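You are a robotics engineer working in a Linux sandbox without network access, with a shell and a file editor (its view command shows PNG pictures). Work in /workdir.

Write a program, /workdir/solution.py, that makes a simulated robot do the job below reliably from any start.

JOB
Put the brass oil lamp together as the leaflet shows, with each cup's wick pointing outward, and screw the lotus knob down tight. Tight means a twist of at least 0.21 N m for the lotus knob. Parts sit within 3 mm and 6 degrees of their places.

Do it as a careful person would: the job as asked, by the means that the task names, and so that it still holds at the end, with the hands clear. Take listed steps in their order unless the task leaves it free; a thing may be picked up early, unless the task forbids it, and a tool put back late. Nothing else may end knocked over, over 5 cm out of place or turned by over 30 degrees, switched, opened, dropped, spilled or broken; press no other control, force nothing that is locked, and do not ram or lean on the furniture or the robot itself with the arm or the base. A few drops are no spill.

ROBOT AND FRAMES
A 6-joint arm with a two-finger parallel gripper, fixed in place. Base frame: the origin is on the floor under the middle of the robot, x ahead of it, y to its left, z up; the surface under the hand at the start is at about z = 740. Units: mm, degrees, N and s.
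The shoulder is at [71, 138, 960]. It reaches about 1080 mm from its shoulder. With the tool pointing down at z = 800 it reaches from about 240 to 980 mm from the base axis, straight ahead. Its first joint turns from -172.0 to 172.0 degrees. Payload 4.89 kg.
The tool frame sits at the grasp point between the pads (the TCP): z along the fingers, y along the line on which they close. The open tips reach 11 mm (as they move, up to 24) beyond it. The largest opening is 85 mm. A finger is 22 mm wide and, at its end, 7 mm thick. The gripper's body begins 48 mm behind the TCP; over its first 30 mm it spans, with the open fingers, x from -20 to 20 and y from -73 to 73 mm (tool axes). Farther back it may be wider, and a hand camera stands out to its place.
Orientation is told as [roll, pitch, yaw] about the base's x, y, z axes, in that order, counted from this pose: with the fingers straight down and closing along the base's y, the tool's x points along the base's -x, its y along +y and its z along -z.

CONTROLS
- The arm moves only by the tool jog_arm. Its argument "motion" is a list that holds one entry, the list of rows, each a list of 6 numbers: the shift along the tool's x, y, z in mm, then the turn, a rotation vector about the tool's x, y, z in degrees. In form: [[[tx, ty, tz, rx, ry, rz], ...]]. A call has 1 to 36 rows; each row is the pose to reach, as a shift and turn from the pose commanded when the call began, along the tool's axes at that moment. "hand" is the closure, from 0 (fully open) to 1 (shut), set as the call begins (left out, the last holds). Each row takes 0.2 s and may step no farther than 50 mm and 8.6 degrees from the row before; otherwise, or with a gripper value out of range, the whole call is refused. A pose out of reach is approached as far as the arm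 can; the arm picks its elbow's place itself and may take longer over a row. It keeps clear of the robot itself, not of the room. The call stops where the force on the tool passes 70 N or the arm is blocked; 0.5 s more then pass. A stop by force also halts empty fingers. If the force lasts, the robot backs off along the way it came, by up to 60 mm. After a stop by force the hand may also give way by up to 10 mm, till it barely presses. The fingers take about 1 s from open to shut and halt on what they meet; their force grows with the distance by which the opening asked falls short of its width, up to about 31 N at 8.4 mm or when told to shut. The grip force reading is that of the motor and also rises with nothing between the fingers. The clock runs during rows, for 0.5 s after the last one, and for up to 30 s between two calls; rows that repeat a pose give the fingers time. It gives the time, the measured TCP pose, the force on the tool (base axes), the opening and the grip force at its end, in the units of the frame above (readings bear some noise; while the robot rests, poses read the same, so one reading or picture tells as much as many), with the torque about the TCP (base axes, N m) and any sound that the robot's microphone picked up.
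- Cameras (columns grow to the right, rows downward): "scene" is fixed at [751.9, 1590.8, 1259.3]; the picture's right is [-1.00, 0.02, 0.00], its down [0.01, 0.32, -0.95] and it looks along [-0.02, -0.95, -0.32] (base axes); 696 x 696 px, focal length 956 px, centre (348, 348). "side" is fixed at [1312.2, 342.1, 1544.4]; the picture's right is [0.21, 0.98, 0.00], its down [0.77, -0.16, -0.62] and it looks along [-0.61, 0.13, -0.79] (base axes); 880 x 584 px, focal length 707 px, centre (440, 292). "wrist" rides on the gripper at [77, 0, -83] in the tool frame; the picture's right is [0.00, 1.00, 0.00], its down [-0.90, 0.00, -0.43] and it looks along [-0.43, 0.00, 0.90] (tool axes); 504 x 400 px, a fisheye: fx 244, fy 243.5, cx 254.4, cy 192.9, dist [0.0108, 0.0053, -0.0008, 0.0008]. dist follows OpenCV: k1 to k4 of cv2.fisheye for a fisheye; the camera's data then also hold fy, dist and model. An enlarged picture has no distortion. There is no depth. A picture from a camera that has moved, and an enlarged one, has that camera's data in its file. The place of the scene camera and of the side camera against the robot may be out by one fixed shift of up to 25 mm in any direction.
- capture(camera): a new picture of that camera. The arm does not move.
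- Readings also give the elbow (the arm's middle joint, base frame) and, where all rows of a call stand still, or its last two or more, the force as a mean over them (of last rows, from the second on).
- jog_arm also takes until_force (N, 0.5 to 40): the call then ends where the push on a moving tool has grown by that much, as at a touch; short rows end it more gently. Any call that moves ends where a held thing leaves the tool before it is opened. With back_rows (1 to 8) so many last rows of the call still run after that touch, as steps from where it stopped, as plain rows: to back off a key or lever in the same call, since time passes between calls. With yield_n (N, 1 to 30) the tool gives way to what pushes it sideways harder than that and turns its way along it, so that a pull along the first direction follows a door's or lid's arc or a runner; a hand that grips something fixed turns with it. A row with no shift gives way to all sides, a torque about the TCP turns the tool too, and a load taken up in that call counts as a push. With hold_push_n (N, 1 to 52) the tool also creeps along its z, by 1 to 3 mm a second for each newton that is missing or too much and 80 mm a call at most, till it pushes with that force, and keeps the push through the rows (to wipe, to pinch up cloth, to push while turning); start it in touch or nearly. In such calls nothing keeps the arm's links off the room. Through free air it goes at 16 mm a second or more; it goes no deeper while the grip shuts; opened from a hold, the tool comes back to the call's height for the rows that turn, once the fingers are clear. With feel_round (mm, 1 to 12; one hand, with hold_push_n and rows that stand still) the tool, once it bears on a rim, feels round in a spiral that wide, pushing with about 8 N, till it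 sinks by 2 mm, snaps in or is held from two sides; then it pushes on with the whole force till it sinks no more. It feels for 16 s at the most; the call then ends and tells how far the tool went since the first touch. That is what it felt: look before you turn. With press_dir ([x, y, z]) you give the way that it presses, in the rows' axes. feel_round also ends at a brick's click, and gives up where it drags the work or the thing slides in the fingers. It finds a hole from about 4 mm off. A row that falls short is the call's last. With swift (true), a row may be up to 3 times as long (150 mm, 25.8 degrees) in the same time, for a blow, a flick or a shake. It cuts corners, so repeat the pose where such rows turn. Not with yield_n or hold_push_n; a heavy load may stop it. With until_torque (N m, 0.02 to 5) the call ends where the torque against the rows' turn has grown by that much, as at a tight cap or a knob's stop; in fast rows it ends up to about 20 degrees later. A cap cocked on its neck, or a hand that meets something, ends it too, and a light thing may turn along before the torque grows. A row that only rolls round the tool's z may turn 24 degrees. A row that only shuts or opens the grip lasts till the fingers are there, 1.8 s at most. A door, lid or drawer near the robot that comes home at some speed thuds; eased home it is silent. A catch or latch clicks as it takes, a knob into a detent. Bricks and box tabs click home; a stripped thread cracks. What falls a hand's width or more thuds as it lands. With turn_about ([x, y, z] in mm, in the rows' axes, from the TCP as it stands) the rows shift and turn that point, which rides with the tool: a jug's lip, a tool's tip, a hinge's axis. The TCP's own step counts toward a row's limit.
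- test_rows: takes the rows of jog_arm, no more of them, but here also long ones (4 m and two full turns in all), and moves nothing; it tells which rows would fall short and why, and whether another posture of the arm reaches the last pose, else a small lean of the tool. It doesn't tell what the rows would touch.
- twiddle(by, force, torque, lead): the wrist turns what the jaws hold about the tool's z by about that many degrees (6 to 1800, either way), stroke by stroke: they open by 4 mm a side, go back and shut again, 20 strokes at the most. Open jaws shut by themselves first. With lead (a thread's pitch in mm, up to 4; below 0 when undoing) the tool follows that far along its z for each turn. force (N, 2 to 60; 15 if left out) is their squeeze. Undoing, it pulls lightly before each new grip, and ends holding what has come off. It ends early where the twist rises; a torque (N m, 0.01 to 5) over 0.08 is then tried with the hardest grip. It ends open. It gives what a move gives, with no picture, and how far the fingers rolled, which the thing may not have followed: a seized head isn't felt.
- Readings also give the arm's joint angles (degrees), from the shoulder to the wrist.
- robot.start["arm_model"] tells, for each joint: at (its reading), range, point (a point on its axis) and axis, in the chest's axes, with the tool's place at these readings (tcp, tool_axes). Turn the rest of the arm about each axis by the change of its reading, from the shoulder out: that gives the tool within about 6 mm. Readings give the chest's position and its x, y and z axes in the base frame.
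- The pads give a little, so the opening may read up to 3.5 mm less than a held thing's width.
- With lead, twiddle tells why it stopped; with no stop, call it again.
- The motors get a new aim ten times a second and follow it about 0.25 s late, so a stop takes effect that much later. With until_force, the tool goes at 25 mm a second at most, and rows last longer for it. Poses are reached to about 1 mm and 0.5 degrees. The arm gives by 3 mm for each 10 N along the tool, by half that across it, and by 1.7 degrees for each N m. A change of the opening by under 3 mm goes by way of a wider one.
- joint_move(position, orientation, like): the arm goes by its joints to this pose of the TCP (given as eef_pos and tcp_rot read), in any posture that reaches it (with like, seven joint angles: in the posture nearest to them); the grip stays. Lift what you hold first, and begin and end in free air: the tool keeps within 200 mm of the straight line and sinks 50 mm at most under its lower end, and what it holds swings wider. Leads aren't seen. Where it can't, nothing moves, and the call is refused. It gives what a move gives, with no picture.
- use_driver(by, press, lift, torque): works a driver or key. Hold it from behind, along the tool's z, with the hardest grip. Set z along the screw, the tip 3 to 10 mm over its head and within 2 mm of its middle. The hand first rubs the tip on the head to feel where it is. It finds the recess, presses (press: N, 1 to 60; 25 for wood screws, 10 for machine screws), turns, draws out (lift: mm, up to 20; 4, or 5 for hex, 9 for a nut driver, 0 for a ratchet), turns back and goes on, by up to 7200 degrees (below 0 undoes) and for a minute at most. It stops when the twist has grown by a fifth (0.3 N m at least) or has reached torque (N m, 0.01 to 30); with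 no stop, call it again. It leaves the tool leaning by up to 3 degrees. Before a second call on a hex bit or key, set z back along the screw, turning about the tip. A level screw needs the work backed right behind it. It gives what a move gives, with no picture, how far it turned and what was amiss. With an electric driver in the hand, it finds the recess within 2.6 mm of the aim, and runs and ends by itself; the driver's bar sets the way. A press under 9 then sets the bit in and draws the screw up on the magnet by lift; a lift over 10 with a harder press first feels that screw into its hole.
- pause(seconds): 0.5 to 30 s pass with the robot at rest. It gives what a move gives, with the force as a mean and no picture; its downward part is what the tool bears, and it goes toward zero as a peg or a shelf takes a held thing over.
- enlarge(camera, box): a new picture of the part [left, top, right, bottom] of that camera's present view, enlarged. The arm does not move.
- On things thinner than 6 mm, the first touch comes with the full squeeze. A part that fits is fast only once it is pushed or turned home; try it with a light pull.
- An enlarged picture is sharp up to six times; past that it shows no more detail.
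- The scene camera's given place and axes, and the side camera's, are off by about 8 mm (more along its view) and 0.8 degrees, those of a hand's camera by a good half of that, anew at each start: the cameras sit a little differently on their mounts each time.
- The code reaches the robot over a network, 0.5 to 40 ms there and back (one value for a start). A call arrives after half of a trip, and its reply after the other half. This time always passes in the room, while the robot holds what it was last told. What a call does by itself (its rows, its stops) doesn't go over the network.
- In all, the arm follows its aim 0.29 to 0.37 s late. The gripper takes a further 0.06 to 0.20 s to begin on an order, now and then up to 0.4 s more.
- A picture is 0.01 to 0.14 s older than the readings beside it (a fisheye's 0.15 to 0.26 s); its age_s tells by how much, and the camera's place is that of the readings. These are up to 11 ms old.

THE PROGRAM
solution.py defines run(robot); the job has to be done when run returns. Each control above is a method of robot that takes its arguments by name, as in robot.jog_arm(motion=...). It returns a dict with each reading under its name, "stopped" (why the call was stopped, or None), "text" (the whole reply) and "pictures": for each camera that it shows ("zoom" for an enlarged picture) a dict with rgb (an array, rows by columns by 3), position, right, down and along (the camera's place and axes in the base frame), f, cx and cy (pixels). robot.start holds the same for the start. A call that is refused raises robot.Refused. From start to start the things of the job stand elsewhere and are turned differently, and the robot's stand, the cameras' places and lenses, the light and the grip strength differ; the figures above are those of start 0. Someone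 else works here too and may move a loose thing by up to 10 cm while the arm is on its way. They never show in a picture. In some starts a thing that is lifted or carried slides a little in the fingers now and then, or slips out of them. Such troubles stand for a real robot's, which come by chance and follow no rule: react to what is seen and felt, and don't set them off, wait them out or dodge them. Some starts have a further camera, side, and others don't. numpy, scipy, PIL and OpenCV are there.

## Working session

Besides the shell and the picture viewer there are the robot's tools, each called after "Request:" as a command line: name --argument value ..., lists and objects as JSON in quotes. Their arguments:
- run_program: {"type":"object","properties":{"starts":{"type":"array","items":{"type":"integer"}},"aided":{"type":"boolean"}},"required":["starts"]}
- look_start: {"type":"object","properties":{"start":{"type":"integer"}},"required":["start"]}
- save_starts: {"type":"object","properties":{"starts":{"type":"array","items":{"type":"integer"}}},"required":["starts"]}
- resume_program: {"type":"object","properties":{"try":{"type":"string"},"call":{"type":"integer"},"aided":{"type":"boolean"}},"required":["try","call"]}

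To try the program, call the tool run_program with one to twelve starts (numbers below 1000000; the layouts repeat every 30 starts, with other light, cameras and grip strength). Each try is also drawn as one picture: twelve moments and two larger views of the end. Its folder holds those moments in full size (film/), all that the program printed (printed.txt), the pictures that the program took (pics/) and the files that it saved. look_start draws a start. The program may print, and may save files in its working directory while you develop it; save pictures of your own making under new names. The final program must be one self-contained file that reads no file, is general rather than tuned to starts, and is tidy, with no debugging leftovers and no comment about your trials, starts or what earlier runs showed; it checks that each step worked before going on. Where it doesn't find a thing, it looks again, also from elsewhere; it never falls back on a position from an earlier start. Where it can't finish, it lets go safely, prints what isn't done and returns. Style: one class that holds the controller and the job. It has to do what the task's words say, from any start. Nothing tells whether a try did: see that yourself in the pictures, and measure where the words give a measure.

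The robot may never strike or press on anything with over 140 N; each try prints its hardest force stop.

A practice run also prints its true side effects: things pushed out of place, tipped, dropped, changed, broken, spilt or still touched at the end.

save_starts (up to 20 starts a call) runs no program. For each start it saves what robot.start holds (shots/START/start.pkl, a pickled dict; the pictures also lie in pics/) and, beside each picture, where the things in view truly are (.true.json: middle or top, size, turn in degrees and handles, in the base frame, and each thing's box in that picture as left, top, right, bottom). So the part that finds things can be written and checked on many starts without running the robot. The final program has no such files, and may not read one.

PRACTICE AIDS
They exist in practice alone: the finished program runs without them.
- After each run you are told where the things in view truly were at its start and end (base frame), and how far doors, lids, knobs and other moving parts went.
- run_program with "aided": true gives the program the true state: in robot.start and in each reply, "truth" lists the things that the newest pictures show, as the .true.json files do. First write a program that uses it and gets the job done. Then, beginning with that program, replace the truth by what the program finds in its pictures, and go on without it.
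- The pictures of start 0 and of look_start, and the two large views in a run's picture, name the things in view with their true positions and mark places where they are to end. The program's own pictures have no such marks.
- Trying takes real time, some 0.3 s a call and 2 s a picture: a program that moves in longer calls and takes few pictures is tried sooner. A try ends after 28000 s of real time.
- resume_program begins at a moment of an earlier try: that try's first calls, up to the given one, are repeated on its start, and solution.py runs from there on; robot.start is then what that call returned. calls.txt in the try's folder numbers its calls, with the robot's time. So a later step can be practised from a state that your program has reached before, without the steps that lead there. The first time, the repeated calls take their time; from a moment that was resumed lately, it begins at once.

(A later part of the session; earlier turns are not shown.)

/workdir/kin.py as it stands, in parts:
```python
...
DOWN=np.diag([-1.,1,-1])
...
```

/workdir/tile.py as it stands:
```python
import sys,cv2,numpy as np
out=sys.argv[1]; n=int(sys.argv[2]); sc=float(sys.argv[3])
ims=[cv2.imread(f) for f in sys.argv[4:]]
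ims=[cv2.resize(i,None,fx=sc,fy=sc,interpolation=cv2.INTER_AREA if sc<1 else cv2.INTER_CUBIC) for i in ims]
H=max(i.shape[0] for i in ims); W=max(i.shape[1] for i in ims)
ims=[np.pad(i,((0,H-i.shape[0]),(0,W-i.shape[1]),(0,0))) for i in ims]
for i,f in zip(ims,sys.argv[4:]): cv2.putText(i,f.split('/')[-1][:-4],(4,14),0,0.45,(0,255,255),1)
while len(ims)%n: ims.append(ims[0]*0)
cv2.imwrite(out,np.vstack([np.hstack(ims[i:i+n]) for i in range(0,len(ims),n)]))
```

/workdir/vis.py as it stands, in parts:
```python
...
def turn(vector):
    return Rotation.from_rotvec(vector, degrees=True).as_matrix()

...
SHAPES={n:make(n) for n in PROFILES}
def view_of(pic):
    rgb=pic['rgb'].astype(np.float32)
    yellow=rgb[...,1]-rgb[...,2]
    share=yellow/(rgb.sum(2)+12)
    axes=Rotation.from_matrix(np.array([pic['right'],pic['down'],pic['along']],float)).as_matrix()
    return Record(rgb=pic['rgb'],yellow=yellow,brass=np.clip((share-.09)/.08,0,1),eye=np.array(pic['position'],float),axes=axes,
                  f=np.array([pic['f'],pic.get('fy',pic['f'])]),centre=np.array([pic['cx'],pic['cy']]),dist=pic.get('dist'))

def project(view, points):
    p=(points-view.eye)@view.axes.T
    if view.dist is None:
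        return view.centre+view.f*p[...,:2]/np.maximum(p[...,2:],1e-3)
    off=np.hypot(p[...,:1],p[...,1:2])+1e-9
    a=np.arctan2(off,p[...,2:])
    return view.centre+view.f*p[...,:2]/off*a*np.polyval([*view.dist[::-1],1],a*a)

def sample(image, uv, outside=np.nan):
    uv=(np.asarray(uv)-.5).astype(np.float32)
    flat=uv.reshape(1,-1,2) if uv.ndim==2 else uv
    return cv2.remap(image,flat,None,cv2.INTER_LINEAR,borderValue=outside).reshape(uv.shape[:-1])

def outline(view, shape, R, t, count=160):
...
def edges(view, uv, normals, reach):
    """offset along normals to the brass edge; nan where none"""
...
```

Request:
run_program --starts '[0,5,6,9,15,16,17,22]' --aided true

```text
start 0: the program ran to its end; ended at 34 s after 32 calls; force stops 0; side effects: none; picture: runs/007_start0/film.png
truly, at the start (base frame, mm): lamp foot middle [662.0, 423.0, 855.0], turned 135.0 degrees; bell collar middle [788.0, 383.0, 752.0], turned 50.0 degrees; long stem middle [846.0, 442.0, 765.0], turned 158.0 degrees; wide ring middle [661.0, 263.0, 749.0], turned -11.0 degrees; five-armed carrier middle [915.0, 317.0, 751.0], turned -132.0 degrees; short stem middle [1025.0, 357.0, 758.0], turned -47.0 degrees; top bowl middle [551.0, 334.0, 753.0], turned -21.0 degrees; small bead middle [468.0, 522.0, 747.0], turned -124.0 degrees; oil cup middle [800.0, 509.0, 754.0], turned 150.0 degrees; oil cup middle [622.0, 693.0, 754.0], turned 120.0 degrees; oil cup middle [697.0, 562.0, 754.0], turned -160.0 degrees; oil cup middle [571.0, 491.0, 754.0], turned 169.0 degrees; oil cup middle [642.0, 600.0, 754.0], turned 48.0 degrees; lotus knob middle [725.0, 495.0, 766.0], turned -125.0 degrees; leaflet middle [501.0, 149.0, 873.0], turned 134.0 degrees
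truly, at the end (base frame, mm): lamp foot middle [662.0, 423.0, 855.0], turned 135.0 degrees; bell collar middle [788.0, 383.0, 752.0], turned 50.0 degrees; long stem middle [846.0, 442.0, 765.0], turned 158.0 degrees; wide ring middle [661.0, 263.0, 749.0], turned -11.0 degrees; five-armed carrier middle [915.0, 317.0, 751.0], turned -132.0 degrees; short stem middle [1025.0, 357.0, 758.0], turned -47.0 degrees; top bowl middle [551.0, 334.0, 753.0], turned -21.0 degrees; small bead middle [468.0, 522.0, 747.0], turned -124.0 degrees; oil cup middle [800.0, 509.0, 754.0], turned 150.0 degrees; oil cup middle [622.0, 693.0, 754.0], turned 120.0 degrees; oil cup middle [697.0, 562.0, 754.0], turned -160.0 degrees; oil cup middle [571.0, 491.0, 754.0], turned 169.0 degrees; oil cup middle [642.0, 600.0, 754.0], turned 48.0 degrees; lotus knob middle [725.0, 495.0, 766.0], turned -125.0 degrees; press barrel middle [484.0, 668.0, 768.0], turned -45.0 degrees; wooden piston middle [424.0, 608.0, 776.0], turned -45.0 degrees

start 5: the program ran to its end; ended at 36 s after 32 calls; force stops 0; side effects: none; picture: runs/007_start5/film.png
truly, at the start (base frame, mm): lamp foot middle [403.0, 776.0, 855.0], turned -180.0 degrees; bell collar middle [488.0, 903.0, 752.0], turned -60.0 degrees; long stem middle [548.0, 739.0, 765.0], turned -129.0 degrees; wide ring middle [325.0, 561.0, 749.0], turned -86.0 degrees; five-armed carrier middle [492.0, 607.0, 751.0], turned -166.0 degrees; short stem middle [420.0, 882.0, 758.0], turned 114.0 degrees; top bowl middle [279.0, 648.0, 753.0], turned -172.0 degrees; small bead middle [2.0, 713.0, 747.0], turned 88.0 degrees; oil cup middle [201.0, 874.0, 754.0], turned -24.0 degrees; oil cup middle [83.0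, 763.0, 754.0], turned 130.0 degrees; oil cup middle [204.0, 779.0, 754.0], turned 35.0 degrees; oil cup middle [139.0, 559.0, 754.0], turned 132.0 degrees; oil cup middle [32.0, 598.0, 754.0], turned 162.0 degrees; lotus knob middle [119.0, 697.0, 766.0], turned -73.0 degrees; leaflet middle [220.0, 402.0, 873.0], turned 180.0 degrees; star die middle [-70.0, 595.0, 748.0], turned 0.0 degrees
truly, at the end (base frame, mm): lamp foot middle [403.0, 776.0, 855.0], turned -180.0 degrees; bell collar middle [488.0, 903.0, 752.0], turned -60.0 degrees; long stem middle [548.0, 739.0, 765.0], turned -129.0 degrees; wide ring middle [325.0, 561.0, 749.0], turned -86.0 degrees; five-armed carrier middle [492.0, 607.0, 751.0], turned -166.0 degrees; short stem middle [420.0, 882.0, 758.0], turned 114.0 degrees; top bowl middle [279.0, 648.0, 753.0], turned -172.0 degrees; small bead middle [2.0, 713.0, 747.0], turned 88.0 degrees; oil cup middle [201.0, 874.0, 754.0], turned -24.0 degrees; oil cup middle [83.0, 763.0, 754.0], turned 130.0 degrees; oil cup middle [204.0, 779.0, 754.0], turned 35.0 degrees; oil cup middle [139.0, 559.0, 754.0], turned 132.0 degrees; oil cup middle [32.0, 598.0, 754.0], turned 162.0 degrees; lotus knob middle [119.0, 697.0, 766.0], turned -73.0 degrees; leaflet middle [220.0, 402.0, 873.0], turned 180.0 degrees

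start 6: the program ran to its end; ended at 33 s after 31 calls; force stops 0; side effects: none; picture: runs/007_start6/film.png
truly, at the start (base frame, mm): lamp foot middle [619.0, -171.0, 855.0], turned -27.0 degrees; bell collar middle [851.0, -270.0, 752.0], turned -164.0 degrees; long stem middle [820.0, -393.0, 765.0], turned -148.0 degrees; wide ring middle [710.0, -305.0, 749.0], turned 155.0 degrees; five-armed carrier middle [551.0, -426.0, 751.0], turned 111.0 degrees; short stem middle [755.0, -190.0, 758.0], turned -74.0 degrees; top bowl middle [528.0, 25.0, 753.0], turned 90.0 degrees; small bead middle [601.0, 90.0, 747.0], turned 132.0 degrees; oil cup middle [687.0, -25.0, 754.0], turned -2.0 degrees; oil cup middle [756.0, -5.0, 754.0], turned -83.0 degrees; oil cup middle [843.0, -135.0, 754.0], turned 65.0 degrees; oil cup middle [761.0, 78.0, 754.0], turned -6.0 degrees; oil cup middle [756.0, -376.0, 754.0], turned -86.0 degrees; lotus knob middle [845.0, 67.0, 766.0], turned 154.0 degrees; wooden piston middle [630.0, 180.0, 776.0], turned -90.0 degrees; press barrel middle [715.0, 180.0, 768.0], turned -90.0 degrees
truly, at the end (base frame, mm): lamp foot middle [619.0, -171.0, 855.0], turned -27.0 degrees; bell collar middle [851.0, -270.0, 752.0], turned -164.0 degrees; long stem middle [820.0, -393.0, 765.0], turned -148.0 degrees; wide ring middle [710.0, -305.0, 749.0], turned 155.0 degrees; five-armed carrier middle [551.0, -426.0, 751.0], turned 111.0 degrees; short stem middle [755.0, -190.0, 758.0], turned -74.0 degrees; top bowl middle [528.0, 25.0, 753.0], turned 90.0 degrees; small bead middle [601.0, 90.0, 747.0], turned 132.0 degrees; oil cup middle [687.0, -25.0, 754.0], turned -2.0 degrees; oil cup middle [756.0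, -5.0, 754.0], turned -83.0 degrees; oil cup middle [843.0, -135.0, 754.0], turned 65.0 degrees; oil cup middle [761.0, 78.0, 754.0], turned -6.0 degrees; oil cup middle [756.0, -376.0, 754.0], turned -86.0 degrees; lotus knob middle [845.0, 67.0, 766.0], turned 154.0 degrees; leaflet middle [335.0, -214.0, 873.0], turned 91.0 degrees; wooden piston middle [630.0, 180.0, 776.0], turned -90.0 degrees

start 9: the program ran to its end; ended at 36 s after 32 calls; force stops 0; side effects: none; picture: runs/007_start9/film.png
truly, at the start (base frame, mm): lamp foot middle [300.0, 705.0, 855.0], turned -180.0 degrees; bell collar middle [259.0, 850.0, 752.0], turned -91.0 degrees; long stem middle [487.0, 736.0, 765.0], turned -5.0 degrees; wide ring middle [420.0, 783.0, 749.0], turned -83.0 degrees; five-armed carrier middle [481.0, 563.0, 751.0], turned 171.0 degrees; short stem middle [470.0, 841.0, 758.0], turned -155.0 degrees; top bowl middle [328.0, 528.0, 753.0], turned -46.0 degrees; small bead middle [186.0, 647.0, 747.0], turned -43.0 degrees; oil cup middle [25.0, 638.0, 754.0], turned 111.0 degrees; oil cup middle [36.0, 772.0, 754.0], turned -120.0 degrees; oil cup middle [47.0, 493.0, 754.0], turned 46.0 degrees; oil cup middle [193.0, 805.0, 754.0], turned 88.0 degrees; oil cup middle [204.0, 530.0, 754.0], turned -45.0 degrees; lotus knob middle [121.0, 760.0, 766.0], turned -36.0 degrees; star die middle [-70.0, 545.0, 748.0], turned 0.0 degrees; leaflet middle [334.0, 341.0, 873.0], turned 175.0 degrees
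truly, at the end (base frame, mm): lamp foot middle [300.0, 705.0, 855.0], turned -180.0 degrees; bell collar middle [259.0, 850.0, 752.0], turned -91.0 degrees; long stem middle [487.0, 736.0, 765.0], turned -5.0 degrees; wide ring middle [420.0, 783.0, 749.0], turned -83.0 degrees; five-armed carrier middle [481.0, 563.0, 751.0], turned 171.0 degrees; short stem middle [470.0, 841.0, 758.0], turned -155.0 degrees; top bowl middle [328.0, 528.0, 753.0], turned -46.0 degrees; small bead middle [186.0, 647.0, 747.0], turned -43.0 degrees; oil cup middle [25.0, 638.0, 754.0], turned 111.0 degrees; oil cup middle [36.0, 772.0, 754.0], turned -120.0 degrees; oil cup middle [47.0, 493.0, 754.0], turned 46.0 degrees; oil cup middle [193.0, 805.0, 754.0], turned 88.0 degrees; oil cup middle [204.0, 530.0, 754.0], turned -45.0 degrees; lotus knob middle [121.0, 760.0, 766.0], turned -36.0 degrees

start 15: the program ran to its end; ended at 35 s after 31 calls; force stops 0; side effects: none; picture: runs/007_start15/film.png
truly, at the start (base frame, mm): lamp foot middle [686.0, -271.0, 855.0], turned -177.0 degrees; bell collar middle [755.0, -403.0, 752.0], turned 116.0 degrees; long stem middle [798.0, -178.0, 765.0], turned 59.0 degrees; wide ring middle [848.0, -385.0, 749.0], turned -78.0 degrees; five-armed carrier middle [598.0, -477.0, 751.0], turned -62.0 degrees; short stem middle [515.0, -340.0, 758.0], turned 92.0 degrees; top bowl middle [527.0, -238.0, 753.0], turned -107.0 degrees; small bead middle [490.0, -105.0, 747.0], turned 96.0 degrees; oil cup middle [647.0, 1.0, 754.0], turned -115.0 degrees; oil cup middle [824.0, 30.0, 754.0], turned 99.0 degrees; oil cup middle [773.0, -67.0, 754.0], turned 146.0 degrees; oil cup middle [819.0, -254.0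, 754.0], turned 111.0 degrees; oil cup middle [511.0, -47.0, 754.0], turned -37.0 degrees; lotus knob middle [632.0, -107.0, 766.0], turned 9.0 degrees; leaflet middle [356.0, 310.0, 873.0], turned 90.0 degrees; star die middle [545.0, 120.0, 748.0], turned -90.0 degrees
truly, at the end (base frame, mm): lamp foot middle [686.0, -271.0, 855.0], turned -177.0 degrees; bell collar middle [755.0, -403.0, 752.0], turned 116.0 degrees; long stem middle [798.0, -178.0, 765.0], turned 59.0 degrees; wide ring middle [848.0, -385.0, 749.0], turned -78.0 degrees; five-armed carrier middle [598.0, -477.0, 751.0], turned -62.0 degrees; short stem middle [515.0, -340.0, 758.0], turned 92.0 degrees; top bowl middle [527.0, -238.0, 753.0], turned -107.0 degrees; small bead middle [490.0, -105.0, 747.0], turned 96.0 degrees; oil cup middle [647.0, 1.0, 754.0], turned -115.0 degrees; oil cup middle [824.0, 30.0, 754.0], turned 99.0 degrees; oil cup middle [773.0, -67.0, 754.0], turned 146.0 degrees; oil cup middle [819.0, -254.0, 754.0], turned 111.0 degrees; oil cup middle [511.0, -47.0, 754.0], turned -37.0 degrees; lotus knob middle [632.0, -107.0, 766.0], turned 9.0 degrees; leaflet middle [332.0, -231.0, 873.0], turned 87.0 degrees

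start 16: the program ran to its end; ended at 36 s after 32 calls; force stops 0; side effects: none; picture: runs/007_start16/film.png
truly, at the start (base frame, mm): lamp foot middle [269.0, 805.0, 855.0], turned 91.0 degrees; bell collar middle [385.0, 729.0, 752.0], turned 138.0 degrees; long stem middle [486.0, 831.0, 765.0], turned -135.0 degrees; wide ring middle [219.0, 697.0, 749.0], turned 146.0 degrees; five-armed carrier middle [507.0, 654.0, 751.0], turned -179.0 degrees; short stem middle [549.0, 910.0, 758.0], turned -124.0 degrees; top bowl middle [345.0, 626.0, 753.0], turned 113.0 degrees; small bead middle [390.0, 799.0, 747.0], turned -72.0 degrees; oil cup middle [221.0, 599.0, 754.0], turned -97.0 degrees; oil cup middle [59.0, 775.0, 754.0], turned 65.0 degrees; oil cup middle [129.0, 734.0, 754.0], turned 101.0 degrees; oil cup middle [380.0, 891.0, 754.0], turned -163.0 degrees; oil cup middle [126.0, 628.0, 754.0], turned -180.0 degrees; lotus knob middle [53.0, 611.0, 766.0], turned -30.0 degrees; star die middle [-70.0, 595.0, 748.0], turned 0.0 degrees; wooden piston middle [-80.0, 680.0, 776.0], turned 0.0 degrees
truly, at the end (base frame, mm): lamp foot middle [269.0, 805.0, 855.0], turned 91.0 degrees; bell collar middle [385.0, 729.0, 752.0], turned 138.0 degrees; long stem middle [486.0, 831.0, 765.0], turned -135.0 degrees; wide ring middle [219.0, 697.0, 749.0], turned 146.0 degrees; five-armed carrier middle [507.0, 654.0, 751.0], turned -179.0 degrees; short stem middle [549.0, 910.0, 758.0], turned -124.0 degrees; top bowl middle [345.0, 626.0, 753.0], turned 113.0 degrees; small bead middle [390.0, 799.0, 747.0], turned -72.0 degrees; oil cup middle [221.0, 599.0, 754.0], turned -97.0 degrees; oil cup middle [59.0, 775.0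, 754.0], turned 65.0 degrees; oil cup middle [129.0, 734.0, 754.0], turned 101.0 degrees; oil cup middle [380.0, 891.0, 754.0], turned -163.0 degrees; oil cup middle [126.0, 628.0, 754.0], turned -180.0 degrees; lotus knob middle [53.0, 611.0, 766.0], turned -30.0 degrees; leaflet middle [307.0, 421.0, 873.0], turned 178.0 degrees; press barrel middle [-80.0, 765.0, 768.0], turned 0.0 degrees

start 17: the program ran to its end; ended at 35 s after 32 calls; force stops 0; side effects: none; picture: runs/007_start17/film.png
truly, at the start (base frame, mm): lamp foot middle [773.0, 520.0, 855.0], turned -127.0 degrees; bell collar middle [653.0, 438.0, 752.0], turned -31.0 degrees; long stem middle [833.0, 396.0, 765.0], turned 62.0 degrees; wide ring middle [891.0, 304.0, 749.0], turned 179.0 degrees; five-armed carrier middle [763.0, 205.0, 751.0], turned 147.0 degrees; short stem middle [962.0, 391.0, 758.0], turned -44.0 degrees; top bowl middle [655.0, 301.0, 753.0], turned 37.0 degrees; small bead middle [629.0, 571.0, 747.0], turned -155.0 degrees; oil cup middle [609.0, 731.0, 754.0], turned -32.0 degrees; oil cup middle [511.0, 646.0, 754.0], turned 64.0 degrees; oil cup middle [458.0, 438.0, 754.0], turned -131.0 degrees; oil cup middle [519.0, 540.0, 754.0], turned -35.0 degrees; oil cup middle [702.0, 388.0, 754.0], turned -145.0 degrees; lotus knob middle [606.0, 643.0, 766.0], turned 37.0 degrees; leaflet middle [419.0, 218.0, 873.0], turned 134.0 degrees
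truly, at the end (base frame, mm): lamp foot middle [773.0, 520.0, 855.0], turned -127.0 degrees; bell collar middle [653.0, 438.0, 752.0], turned -31.0 degrees; long stem middle [833.0, 396.0, 765.0], turned 62.0 degrees; wide ring middle [891.0, 304.0, 749.0], turned 179.0 degrees; five-armed carrier middle [763.0, 205.0, 751.0], turned 147.0 degrees; short stem middle [962.0, 391.0, 758.0], turned -44.0 degrees; top bowl middle [655.0, 301.0, 753.0], turned 37.0 degrees; small bead middle [629.0, 571.0, 747.0], turned -155.0 degrees; oil cup middle [609.0, 731.0, 754.0], turned -32.0 degrees; oil cup middle [511.0, 646.0, 754.0], turned 64.0 degrees; oil cup middle [458.0, 438.0, 754.0], turned -131.0 degrees; oil cup middle [519.0, 540.0, 754.0], turned -35.0 degrees; oil cup middle [702.0, 388.0, 754.0], turned -145.0 degrees; lotus knob middle [606.0, 643.0, 766.0], turned 37.0 degrees; leaflet middle [419.0, 218.0, 873.0], turned 134.0 degrees; press barrel middle [449.0, 704.0, 768.0], turned -45.0 degrees

start 22: the program ran to its end; ended at 33 s after 31 calls; force stops 0; side effects: none; picture: runs/007_start22/film.png
truly, at the start (base frame, mm): lamp foot middle [799.0, 86.0, 855.0], turned 44.0 degrees; bell collar middle [936.0, 259.0, 752.0], turned 157.0 degrees; long stem middle [842.0, 261.0, 765.0], turned -100.0 degrees; wide ring middle [869.0, 334.0, 749.0], turned 66.0 degrees; five-armed carrier middle [1058.0, 162.0, 751.0], turned 166.0 degrees; short stem middle [912.0, 120.0, 758.0], turned -159.0 degrees; top bowl middle [880.0, -64.0, 753.0], turned -106.0 degrees; small bead middle [629.0, 49.0, 747.0], turned -100.0 degrees; oil cup middle [675.0, -128.0, 754.0], turned 150.0 degrees; oil cup middle [662.0,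 -17.0, 754.0], turned -49.0 degrees; oil cup middle [886.0, 203.0, 754.0], turned 8.0 degrees; oil cup middle [822.0, -146.0, 754.0], turned 93.0 degrees; oil cup middle [718.0, -226.0, 754.0], turned -40.0 degrees; lotus knob middle [699.0, 32.0, 766.0], turned 63.0 degrees; press stand middle [428.0, -301.0, 837.0], turned -135.0 degrees; press barrel middle [534.0, -152.0, 768.0], turned 45.0 degrees
truly, at the end (base frame, mm): lamp foot middle [799.0, 86.0, 855.0], turned 44.0 degrees; bell collar middle [936.0, 259.0, 752.0], turned 157.0 degrees; long stem middle [842.0, 261.0, 765.0], turned -100.0 degrees; wide ring middle [869.0, 334.0, 749.0], turned 66.0 degrees; five-armed carrier middle [1058.0, 162.0, 751.0], turned 166.0 degrees; short stem middle [912.0, 120.0, 758.0], turned -159.0 degrees; top bowl middle [880.0, -64.0, 753.0], turned -106.0 degrees; small bead middle [629.0, 49.0, 747.0], turned -100.0 degrees; oil cup middle [675.0, -128.0, 754.0], turned 150.0 degrees; oil cup middle [662.0, -17.0, 754.0], turned -49.0 degrees; oil cup middle [886.0, 203.0, 754.0], turned 8.0 degrees; oil cup middle [822.0, -146.0, 754.0], turned 93.0 degrees; oil cup middle [718.0, -226.0, 754.0], turned -40.0 degrees; lotus knob middle [699.0, 32.0, 766.0], turned 63.0 degrees
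```

```bash
cd /workdir
cat runs/007*/printed.txt; python3 tile.py v/a.png 4 0.75 $(ls runs/007_start0/pics/*wrist.png | sed -n '2~2p') $(ls runs/007_start22/pics/*wrist.png | sed -n '2~2p')
```

```text
(no output)
```

View /workdir/v/a.png

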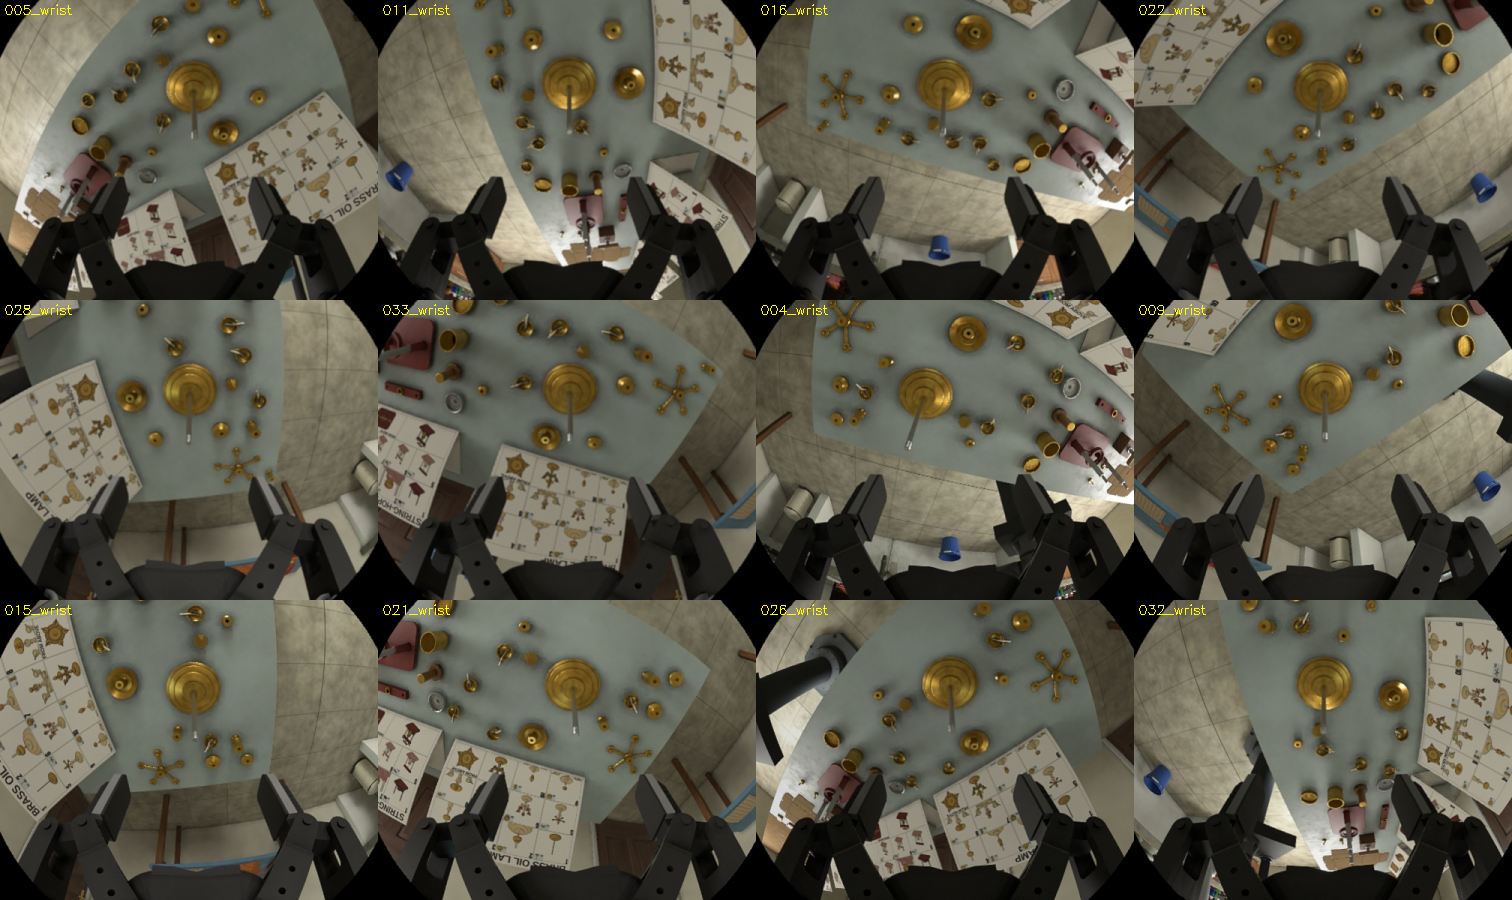

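```bash
cd /workdir; cat >> vis.py <<'E'

UP=np.array([0,0,1.])
def rays(view, uv):
    p=(uv-view.centre)/view.f
    if view.dist is not None:
        bent=np.linalg.norm(p,axis=-1,keepdims=True)+1e-9; a=bent
        for _ in range(4): a=bent/np.polyval([*view.dist[::-1],1],a*a)
        return np.concatenate([p/bent*np.sin(a),np.cos(a)],-1)@view.axes
    p=np.concatenate([p,np.ones_like(p[...,:1])],-1)
    return p/np.linalg.norm(p,axis=-1,keepdims=True)@view.axes

def measure(view, rim, R, t, reach):
    """For outline points: their places, the way each one is measured, and how far (mm) the edge lies that way."""
    corners,normals=rim
    points=corners@R.T+t
    uv=project(view,points)
    way=np.stack([((project(view,points+d)-uv)*normals).sum(1) for d in np.eye(3)*.1],1)*10
    scale=np.linalg.norm(way,axis=1)
    shown=~np.isnan(sample(view.brass,uv))
    off=edges(view,uv,normals,int(max(2,np.ceil(reach*np.median(scale)))))
    return points[shown],(way/scale[:,None])[shown],(off/scale)[shown],scale[shown]

def solve(A,b,spread,prior):
    x=np.zeros(A.shape[1]); ok=~np.isnan(b); A,b=A[ok],b[ok]
    for k in (4,2,1,1,1):
        w=1/(1+((b-A@x)/(k*spread))**2)**2
        x=np.linalg.solve((A.T*w)@A+np.diag(prior),(A.T*w)@b)
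    return x

def fit(views, shape, R, t, free=(0,1), reaches=(6,3,1.5), fresh=False):
    free=list(free); rims=None
    for reach in reaches:
        if rims is None or fresh: rims=[outline(v,shape,R,t) for v in views]
        points,way,off,scale=map(np.concatenate,zip(*[measure(v,rim,R,t,reach) for v,rim in zip(views,rims)]))
        if len(off)<20: return R,t,0.
        A=np.c_[way,np.cross(points-t,way)*np.pi/180][:,free]
        x=np.zeros(6); x[free]=solve(A,off,reach/3,np.full(len(free),.05))
        R,t=turn(x[3:])@R,t+x[:3]
    miss=(off-A@x[free])/np.hypot(.35,.45/scale)
    return R,t,float(np.nan_to_num(np.exp(-miss**2/2)).mean())
E
cat > off.py <<'E'
import pickle,sys,time
from vis import *
from kin import *
def rpy(a): return Rotation.from_euler('xyz',a,degrees=True).as_matrix()@DOWN
def aim(v,M):
    v.eye=v.tcp+v.tool@M.at; v.axes=M.axes@v.tool.T
def load(run):
    D=pickle.load(open(run+'/data.pkl','rb')); st=D['start']; w=view_of(st['pictures']['wrist']); R=rpy(st['tcp_rot'])
    M=Record(axes=w.axes@R,at=R.T@(w.eye-st['eef_pos'])); V=[]
    for x in D['pics']:
        v=view_of(x['pic']); v.tcp=np.array(x['read']['eef_pos']); v.tool=v.axes.T@M.axes; v.tag=x['tag']; aim(v,M); V.append(v)
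    T={}
    for t in st['truth']+[t for x in D['pics'] for t in x['truth']]: T[t['name'],tuple(t['centre'])]=t
    return D,M,V,list(T.values())
def calibrate(views,M,t):
    pri=np.array([0,0,1/4.,1/16.,1/16.,1/16.,4,4,4])*.5; tot=np.zeros(9)
    for reach in (12,6,3,1.5,1):
        A,b=[],[]
        for v in views:
            aim(v,M); P,g,off,sc=measure(v,outline(v,SHAPES['lamp foot'],np.eye(3),t),np.eye(3),t,reach)
            A.append(np.c_[g,-g@v.tool,-np.cross(P-v.eye,g)@v.tool*np.pi/180]); b.append(off)
        A,b=np.vstack(A),np.concatenate(b)
        x=solve(A,b+A@tot,reach/3,pri+1e-6) if 0 else solve(A,b,reach/3,pri+1e-6)
        t=t+x[:3]; M.at=M.at+x[3:6]; M.axes=M.axes@turn(x[6:]).T; tot+=x
    return t,tot,np.nanmedian(abs(b-A@x))
def handmask(V):
    raw=[v for v in V if v.dist is not None]
    mx=np.max([v.rgb.max(2) for v in raw],0); m=(mx<.75*np.median(mx)).astype(np.uint8); m[:215,60:440]=0
    m=cv2.dilate(m,np.ones((9,9)))>0
    for v in raw: v.brass[m]=np.nan; v.hidden=m
def prep(run):
    D,M,V,T=load(run)
    t,tot,res=calibrate([v for v in V if v.tag=='foot'],M,D['F'].copy())
    for v in V: aim(v,M)
    handmask(V)
    return D,M,V,T,t,tot,res
if __name__=='__main__':
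  for s in (0,5,6,9,15,16,17,22):
    t0=time.time(); D,M,V,T,F,tot,res=prep(f'runs/007_start{s}')
    ft=[x for x in T if x['name']=='lamp foot'][0]['centre']
    print(s,np.round(F-[ft[0],ft[1],740],1),np.round(tot[3:],2),round(res,3))
    A=[v for v in V if v.tag=='a']; raw=[v for v in V if v.dist is not None]
    gx=np.mgrid[-560:561:3,-560:561:3].transpose(1,2,0); G=np.dstack([gx+F[:2],np.full(gx.shape[:2],F[2]+10)])
    b=np.array([sample(v.brass,project(v,G)) for v in raw]); n=(~np.isnan(b)).sum(0); occ=np.nansum(b,0)/np.maximum(n,3)
    occ=cv2.GaussianBlur(occ.astype(np.float32),(0,0),1)
    cv2.imwrite(f'v/o{s}.png',(occ*255).astype(np.uint8))
    k,lab,st,cen=cv2.connectedComponentsWithStats((occ>.72).astype(np.uint8))
    for i in range(1,k):
        if st[i,4]<8: continue
        c=np.array([F[0]-560+3*cen[i,1],F[1]-560+3*cen[i,0],F[2]])
        if np.linalg.norm(c-F)<60: continue
        tr=min(T,key=lambda t:np.hypot(*(t['centre']-c)[:2])); d=np.hypot(*(tr['centre']-c)[:2])
        sc=[]
        for nme in SHAPES:
            if nme in('lamp foot','five-armed carrier'): continue
            R,t,q=fit(A,SHAPES[nme][:-1] if nme=='oil cup' else SHAPES[nme],np.eye(3),c); sc.append((q,nme,t))
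        sc.sort(key=lambda x:-x[0])
        name=tr['name'] if d<15 else '-'
        if name!=sc[0][1] and sc[0][0]>.3 or (name in SHAPES and name!='five-armed carrier' and (sc[0][0]-sc[1][0]<.15 or name!=sc[0][1])): print('   ',name,st[i,4],[(round(q,2),n_) for q,n_,t in sc[:2]])
    print('   t',round(time.time()-t0,1))
E
python3 off.py; python3 tile.py v/a.png 4 1 v/o*.png
```

```text
0 [ 0.2 -0.3  1.3] [ 8.12  1.27 -1.    0.18 -0.79 -0.09] 0.087
    - 29 [(0.42, 'small bead'), (0.23, 'wide ring')]
    wooden piston 45 [(0.31, 'wide ring'), (0.24, 'bell collar')]
    press barrel 331 [(0.34, 'bell collar'), (0.12, 'lotus knob')]
    wide ring 111 [(0.44, 'wide ring'), (0.31, 'lotus knob')]
    lotus knob 53 [(0.48, 'lotus knob'), (0.37, 'short stem')]
    bell collar 125 [(0.6, 'wide ring'), (0.51, 'bell collar')]
    long stem 69 [(0.53, 'long stem'), (0.51, 'small bead')]
    - 29 [(0.36, 'small bead'), (0.27, 'short stem')]
   t 11.2
5 [ 0.2  0.7 -3.8] [ 3.65  1.08 -4.75  0.44 -0.46 -0.05] 0.094
    - 285 [(0.31, 'top bowl'), (0.21, 'wide ring')]
    - 73 [(0.62, 'oil cup'), (0.34, 'wide ring')]
    - 26 [(0.36, 'small bead'), (0.33, 'short stem')]
    - 27 [(0.33, 'small bead'), (0.33, 'short stem')]
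    bell collar 116 [(0.67, 'wide ring'), (0.46, 'bell collar')]
    - 29 [(0.32, 'small bead'), (0.28, 'short stem')]
    long stem 68 [(0.6, 'long stem'), (0.47, 'small bead')]
   t 12.9
6 [ 0.5 -0.5 -0.1] [10.21  2.35  2.98 -0.14 -0.33 -0.18] 0.097
    wide ring 119 [(0.48, 'wide ring'), (0.36, 'oil cup')]
    - 394 [(0.31, 'bell collar'), (0.13, 'wide ring')]
    long stem 80 [(0.5, 'long stem'), (0.44, 'small bead')]
    bell collar 136 [(0.62, 'wide ring'), (0.48, 'bell collar')]
   t 9.1
9 [ 0.3 -0.1 -2. ] [ 5.74 -1.3  -3.5   0.03 -0.65  0.43] 0.11
    - 412 [(0.35, 'bell collar'), (0.11, 'lotus knob')]
    - 40 [(0.31, 'wide ring'), (0.29, 'bell collar')]
    - 69 [(0.47, 'oil cup'), (0.29, 'wide ring')]
    bell collar 123 [(0.63, 'wide ring'), (0.51, 'bell collar')]
    wide ring 118 [(0.48, 'wide ring'), (0.35, 'oil cup')]
    long stem 70 [(0.52, 'long stem'), (0.48, 'small bead')]
   t 8.2
15 [-0.1 -0.1  1.6] [ 9.46  0.23  0.61  0.23 -0.47  0.43] 0.067
    - 74 [(0.56, 'oil cup'), (0.31, 'wide ring')]
    - 28 [(0.36, 'small bead'), (0.33, 'short stem')]
    - 83 [(0.67, 'oil cup'), (0.33, 'wide ring')]
    bell collar 125 [(0.6, 'bell collar'), (0.6, 'wide ring')]
    wide ring 119 [(0.46, 'wide ring'), (0.36, 'oil cup')]
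   t 7.6
16 [-0.3  1.   4.5] [-0.22  3.57 -3.75  0.36 -0.04 -0.38] 0.116
    - 16 [(0.49, 'small bead'), (0.22, 'wide ring')]
    press barrel 349 [(0.46, 'bell collar'), (0.15, 'lotus knob')]
    lotus knob 58 [(0.43, 'lotus knob'), (0.31, 'small bead')]
    bell collar 123 [(0.6, 'wide ring'), (0.54, 'bell collar')]
    - 55 [(0.58, 'oil cup'), (0.36, 'lotus knob')]
    - 23 [(0.35, 'short stem'), (0.34, 'small bead')]
    five-armed carrier 184 [(0.32, 'small bead'), (0.23, 'oil cup')]
    long stem 78 [(0.5, 'long stem'), (0.47, 'small bead')]
   t 10.7
17 [-1.3  2.5  1.1] [ 5.55 -0.63 -2.78  0.02 -0.14 -0.62] 0.111
    - 348 [(0.41, 'bell collar'), (0.13, 'long stem')]
    - 80 [(0.66, 'oil cup'), (0.35, 'wide ring')]
    - 23 [(0.39, 'small bead'), (0.33, 'short stem')]
    long stem 63 [(0.59, 'long stem'), (0.45, 'small bead')]
    wide ring 118 [(0.46, 'wide ring'), (0.38, 'oil cup')]
   t 9.8
22 [0.1 0.8 1. ] [ 0.64 -0.81  3.98  0.17 -0.54  0.09] 0.07
    press barrel 360 [(0.32, 'bell collar'), (0.12, 'oil cup')]
    long stem 68 [(0.58, 'long stem'), (0.46, 'small bead')]
    wide ring 127 [(0.46, 'wide ring'), (0.43, 'oil cup')]
    bell collar 150 [(0.65, 'wide ring'), (0.56, 'bell collar')]
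   t 8.2
```

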